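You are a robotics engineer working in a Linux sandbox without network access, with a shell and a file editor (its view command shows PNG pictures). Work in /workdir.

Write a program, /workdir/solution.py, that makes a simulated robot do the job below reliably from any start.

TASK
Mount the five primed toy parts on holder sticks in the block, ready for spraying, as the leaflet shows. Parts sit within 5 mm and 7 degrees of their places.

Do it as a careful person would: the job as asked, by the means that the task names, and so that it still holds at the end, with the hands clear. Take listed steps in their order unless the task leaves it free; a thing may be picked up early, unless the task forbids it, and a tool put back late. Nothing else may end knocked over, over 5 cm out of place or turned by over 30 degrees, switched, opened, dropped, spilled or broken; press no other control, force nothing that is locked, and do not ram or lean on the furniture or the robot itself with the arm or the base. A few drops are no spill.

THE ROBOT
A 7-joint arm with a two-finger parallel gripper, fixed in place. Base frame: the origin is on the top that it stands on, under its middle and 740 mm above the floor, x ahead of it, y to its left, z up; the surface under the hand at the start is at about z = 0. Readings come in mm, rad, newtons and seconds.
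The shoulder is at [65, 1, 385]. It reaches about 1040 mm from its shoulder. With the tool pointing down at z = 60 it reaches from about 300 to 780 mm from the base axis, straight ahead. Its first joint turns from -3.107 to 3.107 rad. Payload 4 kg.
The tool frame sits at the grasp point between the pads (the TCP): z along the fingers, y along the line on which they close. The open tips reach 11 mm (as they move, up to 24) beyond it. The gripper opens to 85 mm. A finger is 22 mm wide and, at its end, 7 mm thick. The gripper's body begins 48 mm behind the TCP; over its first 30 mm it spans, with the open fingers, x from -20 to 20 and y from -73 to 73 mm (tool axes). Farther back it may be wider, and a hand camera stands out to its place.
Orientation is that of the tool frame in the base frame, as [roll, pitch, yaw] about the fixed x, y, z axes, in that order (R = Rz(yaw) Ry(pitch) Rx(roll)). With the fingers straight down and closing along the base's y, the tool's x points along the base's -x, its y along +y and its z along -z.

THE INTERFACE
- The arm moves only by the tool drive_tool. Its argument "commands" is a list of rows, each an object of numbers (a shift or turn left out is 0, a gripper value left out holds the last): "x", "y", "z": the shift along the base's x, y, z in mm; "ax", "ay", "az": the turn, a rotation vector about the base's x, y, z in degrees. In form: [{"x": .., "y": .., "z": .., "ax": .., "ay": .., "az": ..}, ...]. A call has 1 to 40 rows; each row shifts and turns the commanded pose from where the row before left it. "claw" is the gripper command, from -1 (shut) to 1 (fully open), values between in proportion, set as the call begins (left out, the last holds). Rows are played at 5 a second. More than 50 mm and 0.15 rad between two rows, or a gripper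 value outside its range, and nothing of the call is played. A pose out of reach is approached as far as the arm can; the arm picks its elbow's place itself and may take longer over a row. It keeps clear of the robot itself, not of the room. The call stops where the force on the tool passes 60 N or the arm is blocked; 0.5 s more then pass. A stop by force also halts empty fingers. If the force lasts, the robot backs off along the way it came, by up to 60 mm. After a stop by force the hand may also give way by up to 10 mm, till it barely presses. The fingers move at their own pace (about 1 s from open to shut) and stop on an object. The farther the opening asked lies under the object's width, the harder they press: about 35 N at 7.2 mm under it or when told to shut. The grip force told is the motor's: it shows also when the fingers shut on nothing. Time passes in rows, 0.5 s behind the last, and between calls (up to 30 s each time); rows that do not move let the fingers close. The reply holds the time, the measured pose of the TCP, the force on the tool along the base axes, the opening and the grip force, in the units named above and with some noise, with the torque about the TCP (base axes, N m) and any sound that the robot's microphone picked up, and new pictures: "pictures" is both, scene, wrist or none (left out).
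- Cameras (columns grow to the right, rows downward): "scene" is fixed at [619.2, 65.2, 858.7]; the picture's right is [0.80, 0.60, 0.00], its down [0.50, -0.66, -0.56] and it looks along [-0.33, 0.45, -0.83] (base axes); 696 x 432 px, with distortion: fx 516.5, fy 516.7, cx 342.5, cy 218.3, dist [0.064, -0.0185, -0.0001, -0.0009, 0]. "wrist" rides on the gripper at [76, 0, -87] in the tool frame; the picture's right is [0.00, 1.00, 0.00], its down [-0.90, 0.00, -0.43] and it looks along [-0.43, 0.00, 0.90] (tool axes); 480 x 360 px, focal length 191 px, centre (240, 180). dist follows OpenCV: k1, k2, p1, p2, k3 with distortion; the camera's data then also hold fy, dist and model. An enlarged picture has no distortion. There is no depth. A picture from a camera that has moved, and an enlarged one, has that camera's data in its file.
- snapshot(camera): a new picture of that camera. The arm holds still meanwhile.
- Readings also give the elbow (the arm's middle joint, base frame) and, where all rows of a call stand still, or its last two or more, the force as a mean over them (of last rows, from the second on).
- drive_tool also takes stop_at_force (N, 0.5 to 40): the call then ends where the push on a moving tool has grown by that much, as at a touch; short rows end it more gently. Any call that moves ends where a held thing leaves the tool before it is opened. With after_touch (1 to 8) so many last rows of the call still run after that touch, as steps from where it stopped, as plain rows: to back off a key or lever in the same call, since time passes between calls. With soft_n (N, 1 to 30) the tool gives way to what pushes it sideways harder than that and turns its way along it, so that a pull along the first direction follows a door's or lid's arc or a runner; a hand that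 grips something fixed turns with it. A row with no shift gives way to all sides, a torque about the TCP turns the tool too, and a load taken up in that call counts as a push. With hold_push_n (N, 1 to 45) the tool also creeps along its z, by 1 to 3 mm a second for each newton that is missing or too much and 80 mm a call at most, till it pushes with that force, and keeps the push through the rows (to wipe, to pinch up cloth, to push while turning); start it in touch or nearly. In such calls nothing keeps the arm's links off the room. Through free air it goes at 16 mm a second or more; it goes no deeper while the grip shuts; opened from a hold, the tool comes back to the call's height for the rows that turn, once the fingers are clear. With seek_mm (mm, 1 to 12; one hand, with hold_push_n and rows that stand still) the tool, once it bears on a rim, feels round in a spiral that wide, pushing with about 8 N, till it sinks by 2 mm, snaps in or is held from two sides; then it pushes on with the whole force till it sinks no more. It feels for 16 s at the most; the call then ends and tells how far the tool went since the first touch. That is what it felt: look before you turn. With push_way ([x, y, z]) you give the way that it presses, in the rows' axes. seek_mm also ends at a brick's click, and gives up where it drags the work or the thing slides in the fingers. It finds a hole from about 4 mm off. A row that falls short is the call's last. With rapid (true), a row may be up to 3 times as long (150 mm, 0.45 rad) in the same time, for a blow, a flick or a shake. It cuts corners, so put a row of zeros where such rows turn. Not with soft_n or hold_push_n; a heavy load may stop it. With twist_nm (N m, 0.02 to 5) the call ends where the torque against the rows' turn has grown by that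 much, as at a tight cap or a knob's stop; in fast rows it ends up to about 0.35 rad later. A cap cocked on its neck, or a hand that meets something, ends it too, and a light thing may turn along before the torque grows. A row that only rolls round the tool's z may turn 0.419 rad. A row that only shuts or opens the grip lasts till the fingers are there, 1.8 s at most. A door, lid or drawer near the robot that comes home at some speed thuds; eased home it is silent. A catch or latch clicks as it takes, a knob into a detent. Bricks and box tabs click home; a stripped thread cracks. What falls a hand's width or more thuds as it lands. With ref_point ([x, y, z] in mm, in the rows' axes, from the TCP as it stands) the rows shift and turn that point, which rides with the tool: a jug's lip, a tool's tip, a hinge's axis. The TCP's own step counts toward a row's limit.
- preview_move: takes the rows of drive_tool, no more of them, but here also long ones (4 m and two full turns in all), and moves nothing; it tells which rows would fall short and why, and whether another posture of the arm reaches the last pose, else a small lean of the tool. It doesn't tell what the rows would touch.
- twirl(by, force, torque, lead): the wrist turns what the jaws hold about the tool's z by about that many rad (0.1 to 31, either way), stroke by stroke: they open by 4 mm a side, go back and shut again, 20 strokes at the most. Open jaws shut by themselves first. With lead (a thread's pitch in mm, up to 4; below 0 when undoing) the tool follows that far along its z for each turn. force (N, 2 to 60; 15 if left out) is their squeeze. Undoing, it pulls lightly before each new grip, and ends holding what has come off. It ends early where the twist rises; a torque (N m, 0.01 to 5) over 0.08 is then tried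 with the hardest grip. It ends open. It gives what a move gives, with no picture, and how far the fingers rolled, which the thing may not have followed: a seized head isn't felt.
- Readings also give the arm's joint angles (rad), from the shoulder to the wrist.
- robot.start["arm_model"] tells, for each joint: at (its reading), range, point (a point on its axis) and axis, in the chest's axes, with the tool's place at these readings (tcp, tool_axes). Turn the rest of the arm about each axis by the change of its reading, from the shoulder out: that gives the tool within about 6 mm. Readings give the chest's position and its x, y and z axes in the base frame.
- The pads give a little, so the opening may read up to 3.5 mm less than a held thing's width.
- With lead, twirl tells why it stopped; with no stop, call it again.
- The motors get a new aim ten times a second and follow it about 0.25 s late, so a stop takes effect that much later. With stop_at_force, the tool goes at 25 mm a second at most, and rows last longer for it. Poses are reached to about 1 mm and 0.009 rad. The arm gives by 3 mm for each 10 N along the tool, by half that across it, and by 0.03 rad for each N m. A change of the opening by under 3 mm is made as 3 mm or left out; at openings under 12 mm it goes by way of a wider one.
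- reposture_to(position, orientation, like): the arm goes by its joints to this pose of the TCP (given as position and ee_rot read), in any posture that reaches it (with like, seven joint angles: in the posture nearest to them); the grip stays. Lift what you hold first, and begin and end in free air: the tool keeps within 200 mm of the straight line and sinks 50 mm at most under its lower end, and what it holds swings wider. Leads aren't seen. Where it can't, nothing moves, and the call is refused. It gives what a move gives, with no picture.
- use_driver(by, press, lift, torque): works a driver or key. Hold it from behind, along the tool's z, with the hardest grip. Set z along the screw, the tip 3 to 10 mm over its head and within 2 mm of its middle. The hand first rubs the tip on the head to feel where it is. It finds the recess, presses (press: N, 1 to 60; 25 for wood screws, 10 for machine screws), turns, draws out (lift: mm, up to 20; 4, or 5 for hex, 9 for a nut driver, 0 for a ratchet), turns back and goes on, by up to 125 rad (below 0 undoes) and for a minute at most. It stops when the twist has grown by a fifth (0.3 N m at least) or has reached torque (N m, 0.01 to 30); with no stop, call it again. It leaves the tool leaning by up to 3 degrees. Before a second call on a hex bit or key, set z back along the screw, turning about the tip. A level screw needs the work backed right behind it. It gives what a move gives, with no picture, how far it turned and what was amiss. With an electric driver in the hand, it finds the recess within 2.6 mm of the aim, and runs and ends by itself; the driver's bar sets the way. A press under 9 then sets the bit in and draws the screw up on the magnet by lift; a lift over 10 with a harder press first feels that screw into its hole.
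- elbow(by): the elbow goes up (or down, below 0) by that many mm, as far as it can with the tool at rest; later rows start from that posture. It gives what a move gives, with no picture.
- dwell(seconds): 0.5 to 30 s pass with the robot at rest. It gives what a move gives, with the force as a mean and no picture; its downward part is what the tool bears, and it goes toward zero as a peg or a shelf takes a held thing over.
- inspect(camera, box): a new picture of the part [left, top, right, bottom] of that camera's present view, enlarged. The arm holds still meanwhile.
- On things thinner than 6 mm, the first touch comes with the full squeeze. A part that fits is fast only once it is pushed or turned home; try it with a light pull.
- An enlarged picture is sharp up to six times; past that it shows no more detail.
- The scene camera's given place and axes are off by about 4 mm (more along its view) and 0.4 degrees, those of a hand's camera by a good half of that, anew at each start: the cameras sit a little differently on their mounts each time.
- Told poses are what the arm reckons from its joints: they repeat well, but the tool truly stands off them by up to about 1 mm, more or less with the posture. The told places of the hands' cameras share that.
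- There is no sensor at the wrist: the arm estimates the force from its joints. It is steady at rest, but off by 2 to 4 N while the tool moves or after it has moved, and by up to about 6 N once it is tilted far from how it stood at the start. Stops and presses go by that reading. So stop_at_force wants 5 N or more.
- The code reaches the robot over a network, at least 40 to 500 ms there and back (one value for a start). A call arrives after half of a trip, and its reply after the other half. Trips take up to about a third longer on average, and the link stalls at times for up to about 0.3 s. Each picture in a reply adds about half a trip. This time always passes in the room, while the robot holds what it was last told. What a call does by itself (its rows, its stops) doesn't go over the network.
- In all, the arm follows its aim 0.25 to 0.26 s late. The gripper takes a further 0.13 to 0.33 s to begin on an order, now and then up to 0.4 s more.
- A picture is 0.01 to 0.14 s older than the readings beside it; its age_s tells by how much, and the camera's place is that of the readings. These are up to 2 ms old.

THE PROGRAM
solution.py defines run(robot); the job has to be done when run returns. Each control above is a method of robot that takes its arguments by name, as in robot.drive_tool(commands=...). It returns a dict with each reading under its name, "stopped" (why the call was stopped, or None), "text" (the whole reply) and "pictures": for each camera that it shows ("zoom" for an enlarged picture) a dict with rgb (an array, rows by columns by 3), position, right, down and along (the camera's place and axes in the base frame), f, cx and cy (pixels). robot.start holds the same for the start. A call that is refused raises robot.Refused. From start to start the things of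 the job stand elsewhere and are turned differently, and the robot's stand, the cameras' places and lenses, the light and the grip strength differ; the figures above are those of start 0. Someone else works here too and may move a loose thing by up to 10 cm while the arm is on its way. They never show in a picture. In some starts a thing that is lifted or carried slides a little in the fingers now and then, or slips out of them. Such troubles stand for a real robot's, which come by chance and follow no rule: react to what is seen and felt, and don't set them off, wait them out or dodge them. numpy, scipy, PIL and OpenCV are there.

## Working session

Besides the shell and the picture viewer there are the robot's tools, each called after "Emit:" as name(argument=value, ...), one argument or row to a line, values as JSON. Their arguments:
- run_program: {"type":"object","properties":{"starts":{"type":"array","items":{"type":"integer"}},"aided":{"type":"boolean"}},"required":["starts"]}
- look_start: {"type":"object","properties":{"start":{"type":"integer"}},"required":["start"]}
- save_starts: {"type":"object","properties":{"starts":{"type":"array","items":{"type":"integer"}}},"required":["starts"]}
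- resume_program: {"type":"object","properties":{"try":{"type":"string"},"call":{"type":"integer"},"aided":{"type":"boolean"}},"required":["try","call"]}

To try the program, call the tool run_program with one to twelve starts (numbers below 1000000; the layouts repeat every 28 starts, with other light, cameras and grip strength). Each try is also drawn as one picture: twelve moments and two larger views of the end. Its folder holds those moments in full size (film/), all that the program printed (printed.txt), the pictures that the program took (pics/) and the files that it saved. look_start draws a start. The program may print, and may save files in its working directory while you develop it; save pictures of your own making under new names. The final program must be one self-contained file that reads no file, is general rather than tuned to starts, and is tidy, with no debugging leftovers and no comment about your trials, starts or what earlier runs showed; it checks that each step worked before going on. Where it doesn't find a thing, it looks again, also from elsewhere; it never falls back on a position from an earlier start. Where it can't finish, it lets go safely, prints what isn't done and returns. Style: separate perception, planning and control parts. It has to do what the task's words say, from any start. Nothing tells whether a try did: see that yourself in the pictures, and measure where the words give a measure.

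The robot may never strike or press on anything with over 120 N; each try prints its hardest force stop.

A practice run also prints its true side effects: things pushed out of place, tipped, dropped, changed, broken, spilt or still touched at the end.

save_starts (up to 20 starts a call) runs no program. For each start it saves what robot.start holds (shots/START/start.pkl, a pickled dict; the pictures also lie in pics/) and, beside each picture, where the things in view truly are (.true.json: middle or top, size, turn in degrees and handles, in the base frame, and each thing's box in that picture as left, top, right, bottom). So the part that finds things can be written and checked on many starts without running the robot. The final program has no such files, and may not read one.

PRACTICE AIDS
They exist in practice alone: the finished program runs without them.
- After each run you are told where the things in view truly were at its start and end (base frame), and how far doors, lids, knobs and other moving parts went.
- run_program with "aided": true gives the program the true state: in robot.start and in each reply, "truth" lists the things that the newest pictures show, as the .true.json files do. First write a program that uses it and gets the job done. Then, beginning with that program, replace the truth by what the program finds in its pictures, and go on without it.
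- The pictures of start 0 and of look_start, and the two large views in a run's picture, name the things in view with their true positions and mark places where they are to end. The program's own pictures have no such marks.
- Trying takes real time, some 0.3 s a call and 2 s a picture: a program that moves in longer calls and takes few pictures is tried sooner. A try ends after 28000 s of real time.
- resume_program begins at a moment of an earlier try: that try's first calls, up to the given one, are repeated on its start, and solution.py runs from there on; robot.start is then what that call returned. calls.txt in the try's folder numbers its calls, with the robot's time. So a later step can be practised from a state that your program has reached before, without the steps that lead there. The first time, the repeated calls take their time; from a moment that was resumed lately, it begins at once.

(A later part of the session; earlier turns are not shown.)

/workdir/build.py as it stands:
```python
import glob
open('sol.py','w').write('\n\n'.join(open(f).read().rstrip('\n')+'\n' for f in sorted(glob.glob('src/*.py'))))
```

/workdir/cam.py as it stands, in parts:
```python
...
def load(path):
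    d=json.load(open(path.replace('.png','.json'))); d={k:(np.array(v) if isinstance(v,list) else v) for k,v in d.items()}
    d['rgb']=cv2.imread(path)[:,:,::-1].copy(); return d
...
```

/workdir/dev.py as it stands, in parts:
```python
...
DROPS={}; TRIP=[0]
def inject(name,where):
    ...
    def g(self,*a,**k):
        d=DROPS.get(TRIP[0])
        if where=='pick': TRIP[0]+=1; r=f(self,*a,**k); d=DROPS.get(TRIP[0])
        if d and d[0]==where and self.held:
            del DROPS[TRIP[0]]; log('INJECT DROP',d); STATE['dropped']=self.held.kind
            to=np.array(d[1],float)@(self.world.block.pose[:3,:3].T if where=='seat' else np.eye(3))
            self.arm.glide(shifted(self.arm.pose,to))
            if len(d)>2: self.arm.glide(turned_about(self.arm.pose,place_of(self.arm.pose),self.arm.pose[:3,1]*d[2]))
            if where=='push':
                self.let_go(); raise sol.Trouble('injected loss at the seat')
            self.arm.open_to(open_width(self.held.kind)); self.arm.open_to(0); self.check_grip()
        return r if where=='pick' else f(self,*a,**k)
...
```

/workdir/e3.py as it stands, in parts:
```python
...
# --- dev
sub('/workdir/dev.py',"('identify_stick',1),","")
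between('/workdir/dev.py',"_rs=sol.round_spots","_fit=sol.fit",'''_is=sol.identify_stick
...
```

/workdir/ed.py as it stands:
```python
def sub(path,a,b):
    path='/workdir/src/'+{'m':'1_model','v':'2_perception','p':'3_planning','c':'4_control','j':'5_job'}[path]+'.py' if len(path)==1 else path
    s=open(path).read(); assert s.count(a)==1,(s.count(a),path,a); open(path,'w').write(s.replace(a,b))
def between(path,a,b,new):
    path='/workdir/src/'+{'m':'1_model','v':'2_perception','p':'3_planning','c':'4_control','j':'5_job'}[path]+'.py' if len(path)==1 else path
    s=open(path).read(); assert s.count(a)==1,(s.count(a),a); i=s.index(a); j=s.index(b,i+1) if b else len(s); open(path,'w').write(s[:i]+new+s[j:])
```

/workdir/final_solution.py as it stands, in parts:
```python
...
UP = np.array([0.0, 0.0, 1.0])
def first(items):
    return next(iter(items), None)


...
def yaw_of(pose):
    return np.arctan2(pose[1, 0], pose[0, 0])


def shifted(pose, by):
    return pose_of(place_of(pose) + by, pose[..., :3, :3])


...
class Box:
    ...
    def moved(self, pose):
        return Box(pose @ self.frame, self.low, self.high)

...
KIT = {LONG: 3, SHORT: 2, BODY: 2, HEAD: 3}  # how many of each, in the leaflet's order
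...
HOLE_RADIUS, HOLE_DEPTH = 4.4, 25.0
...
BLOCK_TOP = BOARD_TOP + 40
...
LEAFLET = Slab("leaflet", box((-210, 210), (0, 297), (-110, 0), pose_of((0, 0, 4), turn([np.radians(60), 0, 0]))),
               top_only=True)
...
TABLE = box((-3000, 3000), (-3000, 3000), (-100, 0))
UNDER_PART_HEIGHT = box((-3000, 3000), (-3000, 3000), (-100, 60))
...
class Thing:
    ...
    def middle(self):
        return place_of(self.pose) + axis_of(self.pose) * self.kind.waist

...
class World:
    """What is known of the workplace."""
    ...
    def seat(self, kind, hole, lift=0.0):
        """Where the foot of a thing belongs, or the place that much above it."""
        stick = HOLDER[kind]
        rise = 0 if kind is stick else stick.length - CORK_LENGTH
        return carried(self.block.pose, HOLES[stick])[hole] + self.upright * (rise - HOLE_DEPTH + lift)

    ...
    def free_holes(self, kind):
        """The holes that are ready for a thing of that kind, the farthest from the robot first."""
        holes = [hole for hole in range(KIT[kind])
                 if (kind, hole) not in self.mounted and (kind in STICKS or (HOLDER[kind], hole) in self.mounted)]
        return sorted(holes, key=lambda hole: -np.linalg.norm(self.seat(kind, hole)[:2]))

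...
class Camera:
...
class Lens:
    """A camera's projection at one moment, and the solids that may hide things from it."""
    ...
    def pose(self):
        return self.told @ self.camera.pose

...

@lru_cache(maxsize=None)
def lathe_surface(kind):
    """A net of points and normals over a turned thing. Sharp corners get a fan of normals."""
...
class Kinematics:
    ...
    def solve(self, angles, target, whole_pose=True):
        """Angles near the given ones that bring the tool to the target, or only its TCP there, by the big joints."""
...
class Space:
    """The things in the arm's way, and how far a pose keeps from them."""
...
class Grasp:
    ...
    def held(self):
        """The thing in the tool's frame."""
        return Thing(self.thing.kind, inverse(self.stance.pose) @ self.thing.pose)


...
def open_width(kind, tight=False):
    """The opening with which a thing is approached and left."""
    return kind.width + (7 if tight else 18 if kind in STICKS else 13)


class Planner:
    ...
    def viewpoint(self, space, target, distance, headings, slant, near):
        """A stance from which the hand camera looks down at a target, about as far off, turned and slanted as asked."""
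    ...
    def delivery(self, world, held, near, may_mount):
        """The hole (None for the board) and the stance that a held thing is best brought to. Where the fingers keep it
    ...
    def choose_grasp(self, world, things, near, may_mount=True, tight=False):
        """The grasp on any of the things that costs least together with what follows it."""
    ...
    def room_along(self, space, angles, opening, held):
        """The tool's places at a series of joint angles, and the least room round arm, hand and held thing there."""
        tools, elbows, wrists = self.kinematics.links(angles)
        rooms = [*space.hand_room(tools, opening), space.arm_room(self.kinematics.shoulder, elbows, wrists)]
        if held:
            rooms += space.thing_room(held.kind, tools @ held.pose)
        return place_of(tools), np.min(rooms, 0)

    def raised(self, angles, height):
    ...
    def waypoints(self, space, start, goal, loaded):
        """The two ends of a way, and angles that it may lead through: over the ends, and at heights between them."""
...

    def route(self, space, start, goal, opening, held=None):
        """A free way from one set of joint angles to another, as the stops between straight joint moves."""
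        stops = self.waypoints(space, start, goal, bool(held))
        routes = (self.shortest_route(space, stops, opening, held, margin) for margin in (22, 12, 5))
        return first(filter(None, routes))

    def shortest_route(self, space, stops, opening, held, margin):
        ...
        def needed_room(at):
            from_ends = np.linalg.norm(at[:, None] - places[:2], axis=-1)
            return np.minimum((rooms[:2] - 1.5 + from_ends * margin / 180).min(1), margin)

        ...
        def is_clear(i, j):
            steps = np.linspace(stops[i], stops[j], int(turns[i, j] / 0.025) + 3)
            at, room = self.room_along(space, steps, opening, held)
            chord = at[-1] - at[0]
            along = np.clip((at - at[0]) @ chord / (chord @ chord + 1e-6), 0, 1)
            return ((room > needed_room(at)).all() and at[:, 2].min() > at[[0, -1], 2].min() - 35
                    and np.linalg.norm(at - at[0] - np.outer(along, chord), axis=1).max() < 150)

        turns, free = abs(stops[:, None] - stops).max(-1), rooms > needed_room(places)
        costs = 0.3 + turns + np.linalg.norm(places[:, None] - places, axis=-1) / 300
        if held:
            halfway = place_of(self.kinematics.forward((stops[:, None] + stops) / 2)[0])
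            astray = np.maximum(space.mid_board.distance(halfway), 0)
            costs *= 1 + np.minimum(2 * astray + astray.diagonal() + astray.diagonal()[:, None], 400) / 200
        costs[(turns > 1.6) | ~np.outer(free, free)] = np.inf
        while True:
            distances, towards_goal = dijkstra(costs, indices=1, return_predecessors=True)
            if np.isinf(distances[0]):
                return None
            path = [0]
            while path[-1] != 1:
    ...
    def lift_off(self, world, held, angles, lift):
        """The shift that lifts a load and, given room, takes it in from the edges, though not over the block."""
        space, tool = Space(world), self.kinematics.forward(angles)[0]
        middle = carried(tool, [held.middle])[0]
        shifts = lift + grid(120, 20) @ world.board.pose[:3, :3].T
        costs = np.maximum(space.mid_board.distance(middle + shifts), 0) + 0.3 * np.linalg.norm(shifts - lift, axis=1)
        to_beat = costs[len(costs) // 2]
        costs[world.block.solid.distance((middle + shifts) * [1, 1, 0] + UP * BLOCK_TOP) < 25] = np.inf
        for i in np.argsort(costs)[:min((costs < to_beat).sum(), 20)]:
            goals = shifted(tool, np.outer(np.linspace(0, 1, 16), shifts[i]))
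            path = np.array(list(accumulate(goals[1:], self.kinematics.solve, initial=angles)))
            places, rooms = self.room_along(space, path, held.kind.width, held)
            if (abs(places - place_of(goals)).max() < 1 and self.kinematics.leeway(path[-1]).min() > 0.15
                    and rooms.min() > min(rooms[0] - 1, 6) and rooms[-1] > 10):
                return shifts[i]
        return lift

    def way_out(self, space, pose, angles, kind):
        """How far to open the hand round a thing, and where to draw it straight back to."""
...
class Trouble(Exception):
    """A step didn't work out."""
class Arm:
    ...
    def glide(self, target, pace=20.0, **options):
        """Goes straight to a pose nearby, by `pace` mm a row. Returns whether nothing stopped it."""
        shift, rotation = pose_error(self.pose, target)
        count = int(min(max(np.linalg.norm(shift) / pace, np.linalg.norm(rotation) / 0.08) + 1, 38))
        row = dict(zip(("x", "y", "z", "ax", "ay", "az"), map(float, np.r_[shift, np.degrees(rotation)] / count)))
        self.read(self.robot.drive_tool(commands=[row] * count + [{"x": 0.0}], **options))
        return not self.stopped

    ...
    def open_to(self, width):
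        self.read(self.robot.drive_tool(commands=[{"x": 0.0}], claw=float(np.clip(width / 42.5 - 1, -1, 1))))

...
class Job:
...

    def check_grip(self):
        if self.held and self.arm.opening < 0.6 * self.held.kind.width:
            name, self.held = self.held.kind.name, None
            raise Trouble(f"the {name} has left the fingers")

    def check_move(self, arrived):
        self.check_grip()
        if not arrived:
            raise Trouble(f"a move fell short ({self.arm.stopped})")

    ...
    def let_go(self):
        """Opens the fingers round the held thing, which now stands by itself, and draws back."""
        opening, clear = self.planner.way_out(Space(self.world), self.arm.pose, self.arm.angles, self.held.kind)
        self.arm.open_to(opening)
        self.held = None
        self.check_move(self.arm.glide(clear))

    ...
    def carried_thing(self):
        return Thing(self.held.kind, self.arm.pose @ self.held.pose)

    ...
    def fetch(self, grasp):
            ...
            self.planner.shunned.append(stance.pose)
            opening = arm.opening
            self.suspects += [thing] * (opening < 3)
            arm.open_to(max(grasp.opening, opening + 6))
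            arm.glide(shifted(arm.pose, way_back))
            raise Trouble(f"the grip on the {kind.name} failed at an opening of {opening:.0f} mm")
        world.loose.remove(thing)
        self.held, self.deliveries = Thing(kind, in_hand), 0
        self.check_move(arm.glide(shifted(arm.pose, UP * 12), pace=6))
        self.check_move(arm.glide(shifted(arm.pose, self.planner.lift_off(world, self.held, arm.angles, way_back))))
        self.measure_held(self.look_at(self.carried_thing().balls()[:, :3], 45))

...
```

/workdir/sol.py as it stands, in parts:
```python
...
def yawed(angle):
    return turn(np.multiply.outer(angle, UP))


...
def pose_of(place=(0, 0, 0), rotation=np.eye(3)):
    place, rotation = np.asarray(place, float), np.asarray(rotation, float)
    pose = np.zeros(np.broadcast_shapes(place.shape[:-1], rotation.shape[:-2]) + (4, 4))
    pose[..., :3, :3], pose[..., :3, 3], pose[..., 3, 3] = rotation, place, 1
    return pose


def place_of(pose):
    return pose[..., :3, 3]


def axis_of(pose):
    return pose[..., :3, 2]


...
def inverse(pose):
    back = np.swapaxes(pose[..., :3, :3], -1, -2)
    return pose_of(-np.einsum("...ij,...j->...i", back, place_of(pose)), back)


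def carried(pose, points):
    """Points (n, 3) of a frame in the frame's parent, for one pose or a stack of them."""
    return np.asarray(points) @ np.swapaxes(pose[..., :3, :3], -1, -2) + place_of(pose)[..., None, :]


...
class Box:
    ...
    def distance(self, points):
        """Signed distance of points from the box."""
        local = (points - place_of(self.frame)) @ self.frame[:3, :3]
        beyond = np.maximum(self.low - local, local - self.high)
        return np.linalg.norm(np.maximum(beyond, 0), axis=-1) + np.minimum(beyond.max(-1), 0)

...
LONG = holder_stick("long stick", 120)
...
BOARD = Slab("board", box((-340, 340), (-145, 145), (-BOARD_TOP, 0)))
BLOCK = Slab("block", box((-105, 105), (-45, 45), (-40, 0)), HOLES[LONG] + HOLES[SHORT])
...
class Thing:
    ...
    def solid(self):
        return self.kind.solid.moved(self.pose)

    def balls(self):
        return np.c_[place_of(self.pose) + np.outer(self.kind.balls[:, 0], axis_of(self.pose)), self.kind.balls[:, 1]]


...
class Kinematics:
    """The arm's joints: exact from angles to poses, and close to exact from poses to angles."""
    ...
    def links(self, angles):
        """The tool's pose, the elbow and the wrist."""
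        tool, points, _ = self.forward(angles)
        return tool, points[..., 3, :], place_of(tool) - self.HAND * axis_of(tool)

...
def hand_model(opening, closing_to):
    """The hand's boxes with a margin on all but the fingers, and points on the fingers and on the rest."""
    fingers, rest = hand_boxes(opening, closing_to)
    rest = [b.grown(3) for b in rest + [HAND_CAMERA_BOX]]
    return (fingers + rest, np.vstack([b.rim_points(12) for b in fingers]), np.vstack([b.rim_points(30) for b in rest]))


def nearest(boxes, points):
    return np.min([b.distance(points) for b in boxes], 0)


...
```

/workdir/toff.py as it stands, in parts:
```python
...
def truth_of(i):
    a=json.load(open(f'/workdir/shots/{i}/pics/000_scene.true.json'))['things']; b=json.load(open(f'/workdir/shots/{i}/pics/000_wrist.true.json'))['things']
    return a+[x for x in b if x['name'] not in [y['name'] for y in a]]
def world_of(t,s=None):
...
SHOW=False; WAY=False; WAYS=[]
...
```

```bash
cd /workdir; cat > chk227.py <<'EOF'
import pickle, numpy as np
from sol import *
np.set_printoptions(suppress=True,precision=1,linewidth=160)
st=pickle.load(open('shots/3/start.pkl','rb')); K=Kinematics(st)
a=np.array([0.578, 1.398, -0.052, 2.274, 1.765, 1.445, -0.518]); b=np.array([-0.08, 1.054, 0.003, 1.133, 0.283, 1.388, -0.506])
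board=Thing(BOARD,pose_of((548,0,12),yawed(np.radians(135))))
block=Thing(BLOCK,pose_of((504,-43,52),yawed(np.radians(93.5))))
stick=Thing(LONG,pose_of((486,-114,27)))
boxes,fp,op=hand_model(26,None)
for t in np.linspace(0,1,26):
    q=a+(b-a)*t; tool,el,wr=K.links(q)
    c=carried(inverse(tool),stick.balls()[:,:3]); ds=(nearest(boxes,c)-stick.balls()[:,3]).min()
    pts=carried(tool,np.vstack([fp,op])); db=block.solid.distance(pts).min(); dbo=board.solid.distance(pts).min()
    print(f'{t:.2f}',place_of(tool),axis_of(tool).round(2),'stick %.1f block %.1f board %.1f'%(ds,db,dbo))
EOF
python3 chk227.py
```

```text
0.00 [457.2 -79.9 108.5] [ 0.6 -0.7 -0.2] stick 18.1 block 39.5 board 20.2
0.04 [459.3 -92.  115.2] [ 0.6 -0.8 -0.2] stick 2.2 block 37.1 board 23.0
0.08 [ 459.9 -103.6  121.2] [ 0.5 -0.8 -0.2] stick -9.9 block 25.2 board 25.7
0.12 [ 459.2 -114.6  126.5] [ 0.5 -0.9 -0.2] stick -11.7 block 13.2 board 28.6
0.16 [ 457.3 -124.8  130.9] [ 0.4 -0.9 -0.2] stick -6.6 block 2.3 board 31.7
0.20 [ 454.5 -134.   134.5] [ 0.3 -0.9 -0.1] stick -6.5 block 4.0 board 34.8
0.24 [ 451.  -142.2  137.1] [ 0.2 -1.  -0.1] stick -12.1 block 3.5 board 38.0
0.28 [ 447.2 -149.2  138.9] [ 0.2 -1.  -0.1] stick -5.6 block 5.8 board 41.2
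0.32 [ 443.2 -155.   139.7] [ 0.1 -1.  -0.2] stick -0.2 block 4.4 board 44.4
0.36 [ 439.3 -159.5  139.6] [ 0.  -1.  -0.2] stick -1.8 block 7.7 board 47.7
0.40 [ 435.8 -162.8  138.8] [-0.1 -1.  -0.2] stick 1.3 block 11.0 board 51.0
0.44 [ 433.  -164.7  137.3] [-0.1 -1.  -0.2] stick 3.3 block 14.5 board 54.5
0.48 [ 431.1 -165.5  135.3] [-0.2 -0.9 -0.3] stick 4.0 block 18.1 board 58.1
0.52 [ 430.3 -165.   132.9] [-0.3 -0.9 -0.3] stick 3.5 block 22.0 board 62.0
0.56 [ 430.9 -163.6  130.2] [-0.3 -0.9 -0.3] stick 1.7 block 26.2 board 66.2
0.60 [ 432.9 -161.2  127.4] [-0.4 -0.8 -0.4] stick -1.3 block 30.8 board 70.8
0.64 [ 436.6 -158.1  124.7] [-0.4 -0.8 -0.4] stick -5.5 block 36.0 board 76.0
0.68 [ 442.1 -154.4  122.4] [-0.5 -0.7 -0.5] stick -11.0 block 38.2 board 75.5
0.72 [ 449.5 -150.2  120.6] [-0.5 -0.7 -0.5] stick -16.2 block 35.0 board 74.4
0.76 [ 458.7 -145.8  119.5] [-0.5 -0.6 -0.6] stick -17.2 block 35.3 board 75.3
0.80 [ 469.8 -141.3  119.4] [-0.5 -0.6 -0.6] stick -14.4 block 33.9 board 74.2
0.84 [ 482.8 -137.   120.4] [-0.5 -0.5 -0.7] stick -12.7 block 35.3 board 75.3
0.88 [ 497.5 -133.   122.9] [-0.5 -0.4 -0.7] stick -5.3 block 37.6 board 77.6
0.92 [ 513.9 -129.5  126.8] [-0.5 -0.4 -0.8] stick 7.0 block 41.8 board 81.8
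0.96 [ 531.7 -126.6  132.6] [-0.5 -0.3 -0.8] stick 25.1 block 47.8 board 87.8
1.00 [ 550.8 -124.5  140.2] [-0.4 -0.2 -0.9] stick 37.1 block 56.1 board 96.0
```

View /workdir/runs/049_start227/film.png

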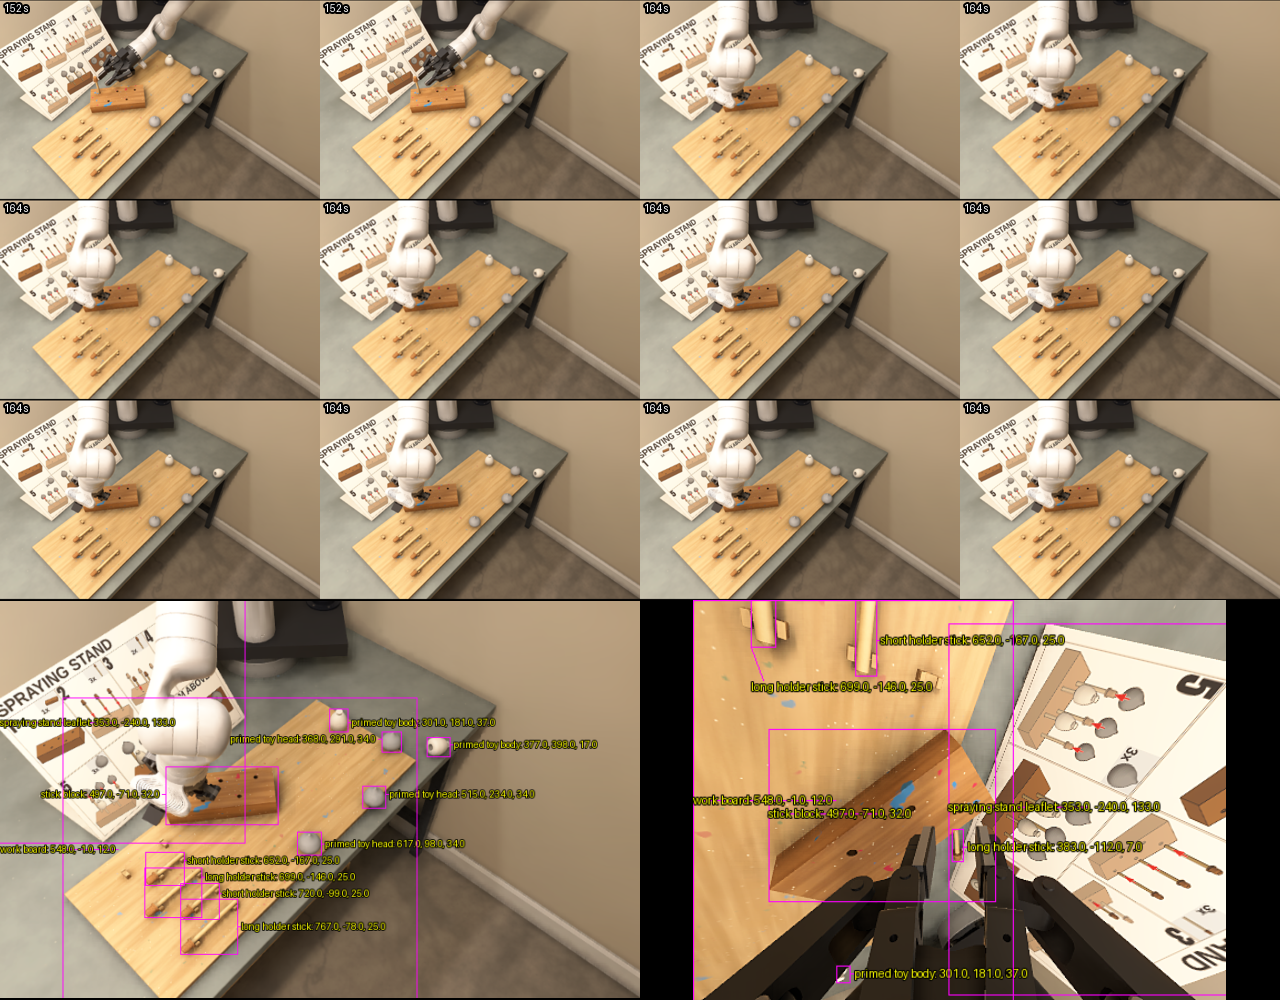

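```bash
cd /workdir; cat >> chk227.py <<'EOF'
leaf=Thing(LEAFLET,pose_of((400,-182,0),yawed(np.radians(141))))
w=World(board,None,block); w.leaflet=Thing(LEAFLET,pose_of((0,-900,0))); w.mounted[LONG,0]=stick
P=Planner(K,None)
goal=np.array([-0.26, 1.278, 0.009, 0.641, -0.101, 1.379, -0.497])
for g in (TABLE,UNDER_PART_HEIGHT):
    print('room at start, goal',P.room_along(Space(w,ground=g),np.array([a,goal]),25.5,None)[1])
print(np.round(P.route(Space(w,ground=UNDER_PART_HEIGHT),a,goal,25.5),2).tolist())
EOF
python3 chk227.py | tail -3; ls *.py | tr '\n' ' '; grep -l "route(" *.py
```

```text
room at start, goal [18.1 56.7]
room at start, goal [-27.8   8.7]
[[-0.08, 1.06, 0.01, 1.13, 0.27, 1.39, -0.5], [-0.26, 1.28, 0.01, 0.64, -0.1, 1.38, -0.5]]
build.py cam.py chk227.py collect.py dev.py e1.py e10.py e11.py e12.py e13.py e14.py e15.py e16.py e17.py e18.py e19.py e2.py e20.py e3.py e4.py e5.py e6.py e7.py e8.py e9.py ed.py exp1.py exp2.py final_solution.py meas.py mm.py mont.py pm.py prof.py sol.py sol_old.py solution.py st.py t1.py t10.py t11.py t12.py t13.py t14.py t15.py t16.py t17.py t18.py t19.py t2.py t20.py t21.py t22.py t23.py t24.py t25.py t26.py t27.py t28.py t3.py t30.py t31.py t32.py t33.py t34.py t4.py t5.py t6.py t7.py t8.py t9.py toff.py unused.py v0.py v1.py v2.py v3.py viz.py wrapper.py wrapper_inject.py wrapper_last.py xkin.py xlib.py chk227.py
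final_solution.py
sol.py
sol_old.py
solution.py
t9.py
toff.py
```

```bash
cd /workdir; cat t9.py; echo ------; cat toff.py; nproc; grep -n "room_along\|\.route(\|ground\|UNDER_PART" src/*.py; cat ed.py
```

```text
import toff,sys,sol
from toff import *
_r=Planner.route; ACC=[]; W={}
_wo=toff.world_of
def wo(*a): W['w']=_wo(*a); return W['w']
toff.world_of=wo
def route(self,space,start,goal,opening,held=None):
    r=_r(self,space,start,goal,opening,held)
    if held and r:
        qs=np.vstack([np.linspace(a,b,int(abs(a-b).max()/.05)+2) for a,b in zip([start]+r,r)])
        p=(self.kinematics.forward(qs)[0]@np.r_[held.middle,1])[:,:3]
        loc=carried(inverse(W['w'].board.pose),p); side=np.sign(carried(inverse(W['w'].board.pose),[W['w'].leaflet.middle])[0,1])
        y=-side*loc[:,1]
        ACC.append((len(qs),(y>145).sum(),(y<-145).sum(),(abs(loc[:,0])>340).sum(),y.max(),p[:,2].mean(),p[:,2].max()))
    return r
Planner.route=route
for i in map(int,sys.argv[1:]):
    ACC.clear(); toff.simulate(i); a=np.array(ACC); print('   steps',a[:,0].sum(),'open side',a[:,1].sum(),'leaflet side',a[:,2].sum(),'ends',a[:,3].sum(),'ymax',a[:,4].round(),'zmax',a[:,6].round())
------
import json,pickle,time,sys,numpy as np
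from sol import *
np.set_printoptions(precision=2,suppress=True,linewidth=170)
NAMES={'long holder stick':LONG,'short holder stick':SHORT,'primed toy head':HEAD,'primed toy body':BODY}
def truth_of(i):
    a=json.load(open(f'/workdir/shots/{i}/pics/000_scene.true.json'))['things']; b=json.load(open(f'/workdir/shots/{i}/pics/000_wrist.true.json'))['things']
    return a+[x for x in b if x['name'] not in [y['name'] for y in a]]
def world_of(t,s=None):
    g=lambda n:[x for x in t if n in x['name']]
    L=sorted(g('long'),key=lambda x:0); ya=np.radians(L[0]['yaw']-90); d=np.array([np.cos(ya),np.sin(ya),0])
    c=np.mean([x['centre'] for x in L],0)+210*d; c[2]=12
    w=World(Thing(BOARD,pose_of(c,yawed(ya))))
    w.rack=np.eye(4)
    b=g('block')[0]; w.block=Thing(BLOCK,pose_of(np.add(b['centre'],[0,0,20]),yawed(np.radians(b['yaw']))))
    if g('leaflet'):
        l=g('leaflet')[0]; R=yawed(np.radians(l['yaw'])); w.leaflet=Thing(LEAFLET,pose_of(np.array(l['centre'])*[1,1,0]-R[:,1]*96.5,R))
    elif s:
        w.leaflet=find_leaflet([View(s['pictures']['scene'],Camera('scene'))],w.board)
    for x in t:
        k=NAMES.get(x['name'])
        if k in STICKS:
            w.loose.append(Thing(k,pose_of(np.array(x['centre'])+d*k.length/2,aligning(UP,-d))))
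        elif k:
            ax=UP if not x['tilt'] else yawed(np.radians(x['yaw']))@turn([0,np.radians(x['tilt']),0])@UP
            w.loose.append(Thing(k,pose_of(np.array(x['centre'])-ax*k.length/2,aligning(UP,ax))))
    return w
SHOW=False; WAY=False; WAYS=[]
def simulate(i,w=None,dump=True):
    s=pickle.load(open(f'/workdir/shots/{i}/start.pkl','rb')); K=Kinematics(s); P=Planner(K,Lens(s['pictures']['scene'],Camera('scene'))); w=w or world_of(truth_of(i),s); q=np.array(s['joint angles'])
    t0=time.time(); out=[]
    q=P.viewpoint(Space(w),w.board.middle,450,yaw_of(w.board.pose)+np.array([0,np.pi]),0,q).angles
    def route(tag,*a):
        r=P.route(Space(w,ground=UNDER_PART_HEIGHT),*a)
        if not r:
            out.append(tag)
            if dump: print(tag,i,a[0],a[1],P.room_along(Space(w),np.array(a[:2]),a[2],a[3] if len(a)>3 else None))
        return r
    for trip in range(16):
        at={t.kind for t in w.loose}; kind=next((k for k in KIT if k in at and w.free_holes(k)),None)
        if not kind: break
        g=P.choose_grasp(w,[t for t in w.loose if t.kind is kind],q)
        if not g:
            out.append(f'{kind.name[0].upper()}-NOGRASP'); w.loose.remove(next(t for t in w.loose if t.kind is kind)); continue
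        route('NOR1',q,g.stance.angles,open_width(kind))
        w.loose.remove(g.thing); held=g.held
        q0=K.solve(g.stance.angles,shifted(g.stance.pose,UP*12)); lift=place_of(g.stance.hover)-place_of(g.stance.pose)-UP*2
        sh=P.lift_off(w,held,q0,lift); q1=K.solve(q0,shifted(g.stance.pose,UP*12+sh))
        yy=lambda p:carried(inverse(w.board.pose),[p])[0][1]
        out.append(f'y{yy(g.thing.middle):.0f}>{yy(g.thing.middle+sh):.0f}')
        hole,st=P.delivery(w,held,q1,True)
        r=route('NOR2',q1,st.angles,kind.width,held)
        if r:
            pts=np.concatenate([np.linspace(a,b,12) for a,b in zip([q1]+r,r)]); pp=place_of(K.forward(pts)[0]); out.append(f'<{len(r)},{max(abs(yy(p)) for p in pp):.0f},{pp[:,2].max():.0f}>')
        out.append(f"{kind.name[0].upper()}{hole if hole is not None else 'SET'}:{g.stance.cost:.1f}+{st.cost:.1f}({degrees_between(axis_of(g.stance.pose),-UP):.0f}/{degrees_between(axis_of(st.pose),-UP):.0f})")
        q=st.angles
        if SHOW:
            t1=time.time(); sh=P.showing(w,held,q); out.append('NOSHOW' if not sh else f'[{sh.cost:.1f}]')
            if sh: route('NOR3',q,sh.angles,kind.width,held)
        if hole is None: w.loose.append(Thing(kind,st.pose@held.pose))
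        else: w.mounted[kind,hole]=Thing(kind,pose_of(w.seat(kind,hole)))
        if WAY:
            qs=K.solve(st.angles,st.pose); op,cl=P.way_out(Space(w),st.pose,qs,kind); d=place_of(cl)-place_of(st.pose)
            path=shifted(st.pose,np.outer(np.linspace(0,1,20),d)); tips,rm=Space(w).hand_room(path,op)
            WAYS.append(f"{kind.name[0]}{degrees_between(axis_of(st.pose),-UP):.0f}:o{op:.0f},a{degrees_between(unit(d),UP):.0f},l{np.linalg.norm(d):.0f},r{rm.min():.1f}/{rm[-1]:.0f}")
    print(i,f'{time.time()-t0:.0f}s',' '.join(WAYS if WAY else out),flush=True); WAYS.clear()
if __name__=='__main__':
  for i in map(int,sys.argv[1:]): simulate(i)
2
src/1_model.py:223:UNDER_PART_HEIGHT = box((-3000, 3000), (-3000, 3000), (-100, 60))
src/3_planning.py:94:    def __init__(self, world, without=(), ground=TABLE):
src/3_planning.py:95:        self.floors = [ground, world.board.solid] + ([world.block.solid] if world.block else [])
src/3_planning.py:425:    def room_along(self, space, angles, opening, held):
src/3_planning.py:466:        places, rooms = self.room_along(space, stops, opening, held)
src/3_planning.py:475:            at, room = self.room_along(space, steps, opening, held)
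src/3_planning.py:511:            places, rooms = self.room_along(space, path, held.kind.width, held)
src/5_job.py:109:        space = Space(self.world, ground=UNDER_PART_HEIGHT)  # loose things may have been moved into the way
src/5_job.py:110:        route = self.planner.route(space, self.arm.angles, stance.angles, self.arm.opening, self.held)
def sub(path,a,b):
    path='/workdir/src/'+{'m':'1_model','v':'2_perception','p':'3_planning','c':'4_control','j':'5_job'}[path]+'.py' if len(path)==1 else path
    s=open(path).read(); assert s.count(a)==1,(s.count(a),path,a); open(path,'w').write(s.replace(a,b))
def between(path,a,b,new):
    path='/workdir/src/'+{'m':'1_model','v':'2_perception','p':'3_planning','c':'4_control','j':'5_job'}[path]+'.py' if len(path)==1 else path
    s=open(path).read(); assert s.count(a)==1,(s.count(a),a); i=s.index(a); j=s.index(b,i+1) if b else len(s); open(path,'w').write(s[:i]+new+s[j:])
```

```bash
cd /workdir; python3 - <<'EOF'
from ed import *
sub('p','''        """The tool's places at a series of joint angles, and the least room round arm, hand and held thing there."""
''','''        """The tool's places at a series of joint angles, and a row for each room round arm, hand and held thing."""
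''')
sub('p','''        return place_of(tools), np.min(rooms, 0)
''','''        return place_of(tools), np.array(rooms)
''')
between('p','    def route(self, space, start, goal, opening, held=None):','        @lru_cache(maxsize=None)\n        def is_clear','''    def route(self, world, start, goal, opening, held=None):
        """A free way from one set of joint angles to another, as the stops between straight joint moves. It also
        keeps above the height of loose things, as they may have been moved."""
        spaces = Space(world), Space(world, world.things, UNDER_PART_HEIGHT)
        stops = self.waypoints(spaces[0], start, goal, bool(held))
        routes = (self.shortest_route(spaces, stops, opening, held, margin) for margin in (22, 12, 5))
        return first(filter(None, routes))

    def shortest_route(self, spaces, stops, opening, held, margin):
        """Keeps a margin, and a load over the board if it can. Near an end, only a room that is short there may be."""
        def rooms_at(angles):
            at, rooms = zip(*(self.room_along(space, angles, opening, held) for space in spaces))
            return at[0], np.vstack(rooms)

        def are_free(at, room):
            from_ends = np.linalg.norm(at[:, None] - places[:2], axis=-1)
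            return (room > np.minimum((rooms[:, None, :2] - 1.5 + from_ends * margin / 180).min(-1), margin)).all(0)

''')
sub('p','''            at, room = self.room_along(space, steps, opening, held)
''','''            at, room = rooms_at(steps)
''')
sub('p','''            return ((room > needed_room(at)).all() and at''','''            return (are_free(at, room).all() and at''')
sub('p','''        turns, free = abs(stops[:, None] - stops).max(-1), rooms > needed_room(places)
''','''        places, rooms = rooms_at(stops)
        turns, free = abs(stops[:, None] - stops).max(-1), are_free(places, rooms)
''')
sub('p','''            astray = np.maximum(space.mid_board.distance(halfway), 0)''','''            astray = np.maximum(spaces[0].mid_board.distance(halfway), 0)''')
sub('p','''                    and rooms.min() > min(rooms[0] - 1, 6) and rooms[-1] > 10):''','''                    and rooms.min() > np.clip(rooms[:, 0].min() - 1, 0, 6) and rooms[:, -1].min() > 10):''')
sub('j','''        space = Space(self.world, ground=UNDER_PART_HEIGHT)  # loose things may have been moved into the way
        route = self.planner.route(space, self.arm.angles''','''        route = self.planner.route(self.world, self.arm.angles''')
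sub('j','''    def check_grip(self):
        if self.held and self.arm.opening < 0.6 * self.held.kind.width:
            name, self.held = self.held.kind.name, None
            raise Trouble(f"the {name} has left the fingers")
''','''    def check_grip(self):
        """A thing that has left the fingers may stand right beside them, so the hand draws back with care."""
        if self.held and self.arm.opening < 0.6 * self.held.kind.width:
            thing = self.carried_thing()
            self.world.loose.append(thing)
            self.let_go()
            raise Trouble(f"the {thing.kind.name} has left the fingers")
''')
sub('j','''        self.check_move(arm.glide(shifted(arm.pose, UP * 12), pace=6))
''','''        rise = HOLE_DEPTH + 5 if thing.middle[2] > BLOCK_TOP + 8 else 12  # what is on a seat is drawn straight off
        self.check_move(arm.glide(shifted(arm.pose, UP * rise), pace=6))
''')
sub('/workdir/dev.py',"self.let_go(); raise sol.Trouble('injected loss at the seat')","self.arm.open_to(open_width(self.held.kind)); self.arm.opening=0; self.check_grip()")
sub('/workdir/toff.py',"r=P.route(Space(w,ground=UNDER_PART_HEIGHT),*a)","t1=time.time(); r=P.route(w,*a); RT.append(time.time()-t1)")
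sub('/workdir/toff.py',"SHOW=False;","RT=[]; SHOW=False;")
sub('/workdir/chk227.py',"P.route(Space(w,ground=UNDER_PART_HEIGHT),a","P.route(w,a")
EOF
python3 build.py; python3 unused.py; awk 'length>120' src/*.py; python3 chk227.py | tail -12; sed -n '/def route/,/def lift_off/p' src/3_planning.py
cat > t35.py <<'EOF'
"""Whole job planned offline with the real way out; reports route failures and the least real room on all routes."""
import sys,time,pickle,numpy as np
import toff; from toff import *
import importlib.util
spec=importlib.util.spec_from_file_location('old','final_solution.py'); old=importlib.util.module_from_spec(spec); sys.modules['old']=old; spec.loader.exec_module(old)
def least(P,w,start,r,opening,held):
    qs=np.vstack([np.linspace(a,b,int(abs(a-b).max()/.01)+2) for a,b in zip([start]+r,r)])
    return P.room_along(Space(w),qs,opening,held)[1].min()
def sim(i):
    s=pickle.load(open(f'/workdir/shots/{i}/start.pkl','rb')); K=Kinematics(s); P=Planner(K,Lens(s['pictures']['scene'],Camera('scene'))); w=world_of(truth_of(i),s); q=np.array(s['joint angles'])
    O=old.Planner(K,None); view=lambda q:P.viewpoint(Space(w),w.board.middle,450,yaw_of(w.board.pose)+np.array([0,np.pi]),0,q).angles
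    q=view(q); out=[]; ts=[]; new=[]; olds=[]
    def route(tag,a,b,op,held=None):
        t=time.time(); r=P.route(w,a,b,op,held); ts.append(time.time()-t)
        if r: new.append(least(P,w,a,r,op,held))
        else: out.append(tag+str(P.room_along(Space(w),np.array([a,b]),op,held)[1].min(0)))
        ro=O.route(Space(w,ground=UNDER_PART_HEIGHT),a,b,op,held)
        if ro: olds.append(least(P,w,a,ro,op,held))
        else: out.append('old'+tag)
    for trip in range(16):
        at={t.kind for t in w.loose}; kind=next((k for k in KIT if k in at and w.free_holes(k)),None)
        if not kind: break
        g=P.choose_grasp(w,[t for t in w.loose if t.kind is kind],q)
        if not g: out.append('NOGRASP'); break
        route('NOR1',q,g.stance.angles,open_width(kind)); w.loose.remove(g.thing); held=g.held
        q0=K.solve(g.stance.angles,shifted(g.stance.pose,UP*12)); sh=P.lift_off(w,held,q0,place_of(g.stance.hover)-place_of(g.stance.pose))
        q1=K.solve(q0,shifted(g.stance.pose,UP*12+sh)); hole,st=P.delivery(w,held,q1,True); route('NOR2',q1,st.angles,kind.width,held)
        if hole is None: w.loose.append(Thing(kind,st.pose@held.pose))
        else: w.mounted[kind,hole]=Thing(kind,pose_of(w.seat(kind,hole)))
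        qs=K.solve(st.angles,st.pose); op,cl=P.way_out(Space(w),st.pose,qs,kind); q=K.solve(qs,cl)
        route('NOR3',q,view(q),op)
    print(i,'least new %.1f old %.1f (n<3: %d)'%(min(new),min(olds),(np.array(olds)<3).sum()),'time mean %.1f max %.1f'%(np.mean(ts),max(ts)),out,flush=True)
for i in map(int,sys.argv[1:]): sim(i)
EOF
(OMP_NUM_THREADS=1 python3 t35.py $(seq 0 2 27) > t35a.txt 2>&1 &) ; (OMP_NUM_THREADS=1 python3 t35.py $(seq 1 2 27) > t35b.txt 2>&1 &) ; sleep 420; cat t35a.txt t35b.txt
```

```text
undefined {'trouble'}
0.84 [ 482.8 -137.   120.4] [-0.5 -0.5 -0.7] stick -12.7 block 35.3 board 75.3
0.88 [ 497.5 -133.   122.9] [-0.5 -0.4 -0.7] stick -5.3 block 37.6 board 77.6
0.92 [ 513.9 -129.5  126.8] [-0.5 -0.4 -0.8] stick 7.0 block 41.8 board 81.8
0.96 [ 531.7 -126.6  132.6] [-0.5 -0.3 -0.8] stick 25.1 block 47.8 board 87.8
1.00 [ 550.8 -124.5  140.2] [-0.4 -0.2 -0.9] stick 37.1 block 56.1 board 96.0
room at start, goal [[ 39.5  56.7]
 [ 18.1  90.1]
 [ 95.5 188.3]]
room at start, goal [[ 31.5   8.7]
 [-27.8  42.1]
 [ 65.2 188.3]]
[[0.67, 1.21, 0.03, 2.46, 1.76, 1.44, -0.52], [-0.07, 0.82, 0.02, 1.23, 0.27, 1.39, -0.5], [-0.26, 1.28, 0.01, 0.64, -0.1, 1.38, -0.5]]
    def route(self, world, start, goal, opening, held=None):
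        """A free way from one set of joint angles to another, as the stops between straight joint moves. It also
        keeps above the height of loose things, as they may have been moved."""
        spaces = Space(world), Space(world, world.things, UNDER_PART_HEIGHT)
        stops = self.waypoints(spaces[0], start, goal, bool(held))
        routes = (self.shortest_route(spaces, stops, opening, held, margin) for margin in (22, 12, 5))
        return first(filter(None, routes))

    def shortest_route(self, spaces, stops, opening, held, margin):
        """Keeps a margin, and a load over the board if it can. Near an end, only a room that is short there may be."""
        def rooms_at(angles):
            at, rooms = zip(*(self.room_along(space, angles, opening, held) for space in spaces))
            return at[0], np.vstack(rooms)

        def are_free(at, room):
            from_ends = np.linalg.norm(at[:, None] - places[:2], axis=-1)
            return (room > np.minimum((rooms[:, None, :2] - 1.5 + from_ends * margin / 180).min(-1), margin)).all(0)

        @lru_cache(maxsize=None)
        def is_clear(i, j):
            steps = np.linspace(stops[i], stops[j], int(turns[i, j] / 0.025) + 3)
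            at, room = rooms_at(steps)
            chord = at[-1] - at[0]
            along = np.clip((at - at[0]) @ chord / (chord @ chord + 1e-6), 0, 1)
            return (are_free(at, room).all() and at[:, 2].min() > at[[0, -1], 2].min() - 35
                    and np.linalg.norm(at - at[0] - np.outer(along, chord), axis=1).max() < 150)

        places, rooms = rooms_at(stops)
        turns, free = abs(stops[:, None] - stops).max(-1), are_free(places, rooms)
        costs = 0.3 + turns + np.linalg.norm(places[:, None] - places, axis=-1) / 300
        if held:
            halfway = place_of(self.kinematics.forward((stops[:, None] + stops) / 2)[0])
            astray = np.maximum(spaces[0].mid_board.distance(halfway), 0)
            costs *= 1 + np.minimum(2 * astray + astray.diagonal() + astray.diagonal()[:, None], 400) / 200
        costs[(turns > 1.6) | ~np.outer(free, free)] = np.inf
        while True:
            distances, towards_goal = dijkstra(costs, indices=1, return_predecessors=True)
            if np.isinf(distances[0]):
                return None
            path = [0]
            while path[-1] != 1:
                path.append(towards_goal[path[-1]])
            blocked = next((leg for leg in zip(path, path[1:]) if not is_clear(*sorted(leg))), None)
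            if not blocked:
                return list(stops[path[1:]])
            costs[blocked] = costs[blocked[::-1]] = np.inf

    def lift_off(self, world, held, angles, lift):
0 least new 13.9 old -8.2 (n<3: 1) time mean 0.7 max 2.8 []
2 least new 12.1 old 12.1 (n<3: 0) time mean 0.6 max 1.7 []
4 least new 12.6 old 3.6 (n<3: 0) time mean 0.7 max 3.3 []
6 least new 12.1 old 1.0 (n<3: 2) time mean 0.5 max 1.7 []
8 least new 12.4 old 12.4 (n<3: 0) time mean 0.4 max 1.4 []
10 least new 13.2 old 13.2 (n<3: 0) time mean 0.6 max 3.2 []
1 least new 12.0 old 12.1 (n<3: 0) time mean 0.8 max 2.4 []
3 least new 11.2 old -14.5 (n<3: 2) time mean 0.5 max 2.0 []
5 least new 10.3 old 10.3 (n<3: 0) time mean 0.5 max 1.2 []
7 least new 11.9 old 8.4 (n<3: 0) time mean 0.6 max 2.4 []
9 least new 12.0 old 11.6 (n<3: 0) time mean 0.5 max 1.7 []
11 least new 12.8 old 12.8 (n<3: 0) time mean 0.4 max 1.4 []
```

```bash
cd /workdir; for i in $(seq 56); do pgrep -f t35.py >/dev/null || break; sleep 10; done; cat t35a.txt t35b.txt | sort -n
```

```text
0 least new 13.9 old -8.2 (n<3: 1) time mean 0.7 max 2.8 []
1 least new 12.0 old 12.1 (n<3: 0) time mean 0.8 max 2.4 []
2 least new 12.1 old 12.1 (n<3: 0) time mean 0.6 max 1.7 []
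3 least new 11.2 old -14.5 (n<3: 2) time mean 0.5 max 2.0 []
4 least new 12.6 old 3.6 (n<3: 0) time mean 0.7 max 3.3 []
5 least new 10.3 old 10.3 (n<3: 0) time mean 0.5 max 1.2 []
6 least new 12.1 old 1.0 (n<3: 2) time mean 0.5 max 1.7 []
7 least new 11.9 old 8.4 (n<3: 0) time mean 0.6 max 2.4 []
8 least new 12.4 old 12.4 (n<3: 0) time mean 0.4 max 1.4 []
9 least new 12.0 old 11.6 (n<3: 0) time mean 0.5 max 1.7 []
10 least new 13.2 old 13.2 (n<3: 0) time mean 0.6 max 3.2 []
11 least new 12.8 old 12.8 (n<3: 0) time mean 0.4 max 1.4 []
12 least new 14.1 old 14.1 (n<3: 0) time mean 0.5 max 1.9 []
13 least new 8.7 old 5.8 (n<3: 0) time mean 0.5 max 1.7 []
14 least new 13.8 old 12.3 (n<3: 0) time mean 0.5 max 1.7 []
15 least new 13.1 old 13.1 (n<3: 0) time mean 0.5 max 1.6 []
16 least new 10.6 old 10.6 (n<3: 0) time mean 0.4 max 1.8 []
17 least new 12.6 old 12.6 (n<3: 0) time mean 0.4 max 1.2 []
18 least new 12.0 old -6.5 (n<3: 1) time mean 0.6 max 2.6 []
19 least new 11.5 old 11.5 (n<3: 0) time mean 0.6 max 1.9 []
20 least new 13.7 old 13.7 (n<3: 0) time mean 0.4 max 1.1 []
21 least new 11.2 old 11.2 (n<3: 0) time mean 0.5 max 2.0 []
22 least new 13.1 old 4.6 (n<3: 0) time mean 0.6 max 3.1 []
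23 least new 12.1 old 12.1 (n<3: 0) time mean 0.4 max 1.5 []
24 least new 11.8 old 2.5 (n<3: 1) time mean 0.5 max 1.5 []
25 least new 14.3 old 14.3 (n<3: 0) time mean 0.7 max 2.3 []
26 least new 14.3 old 14.3 (n<3: 0) time mean 0.4 max 1.3 []
27 least new 12.1 old -0.6 (n<3: 2) time mean 0.5 max 1.6 []
```

```bash
cd /workdir; python3 build.py; md5sum sol.py; rm -rf src_bak13; cp -r src src_bak13; cat > solution.py <<'EOF'
import sys; sys.path.insert(0,'/workdir')
import dev
from dev import run
dev.TROUBLES=16
dev.DROPS.update({2:('push',(0,0,-7)),4:('push',(0,0,-6),0.1),7:('push',(0,0,-5)),9:('push',(0,3,-4))})
EOF
grep -n "push'" dev.py
```

```text
30f40b5519268cf5c76f8b68a1cc96ed  sol.py
75:wrap_m(Job,'push_home',lambda s,r,mouth,seat:log('  push',r,'foot-seat',(place_of(s.carried_thing().pose)-seat).round(1),'F',STATE['last'].get('force')))
88:            if where=='push':
148:inject('push_home','push')
```

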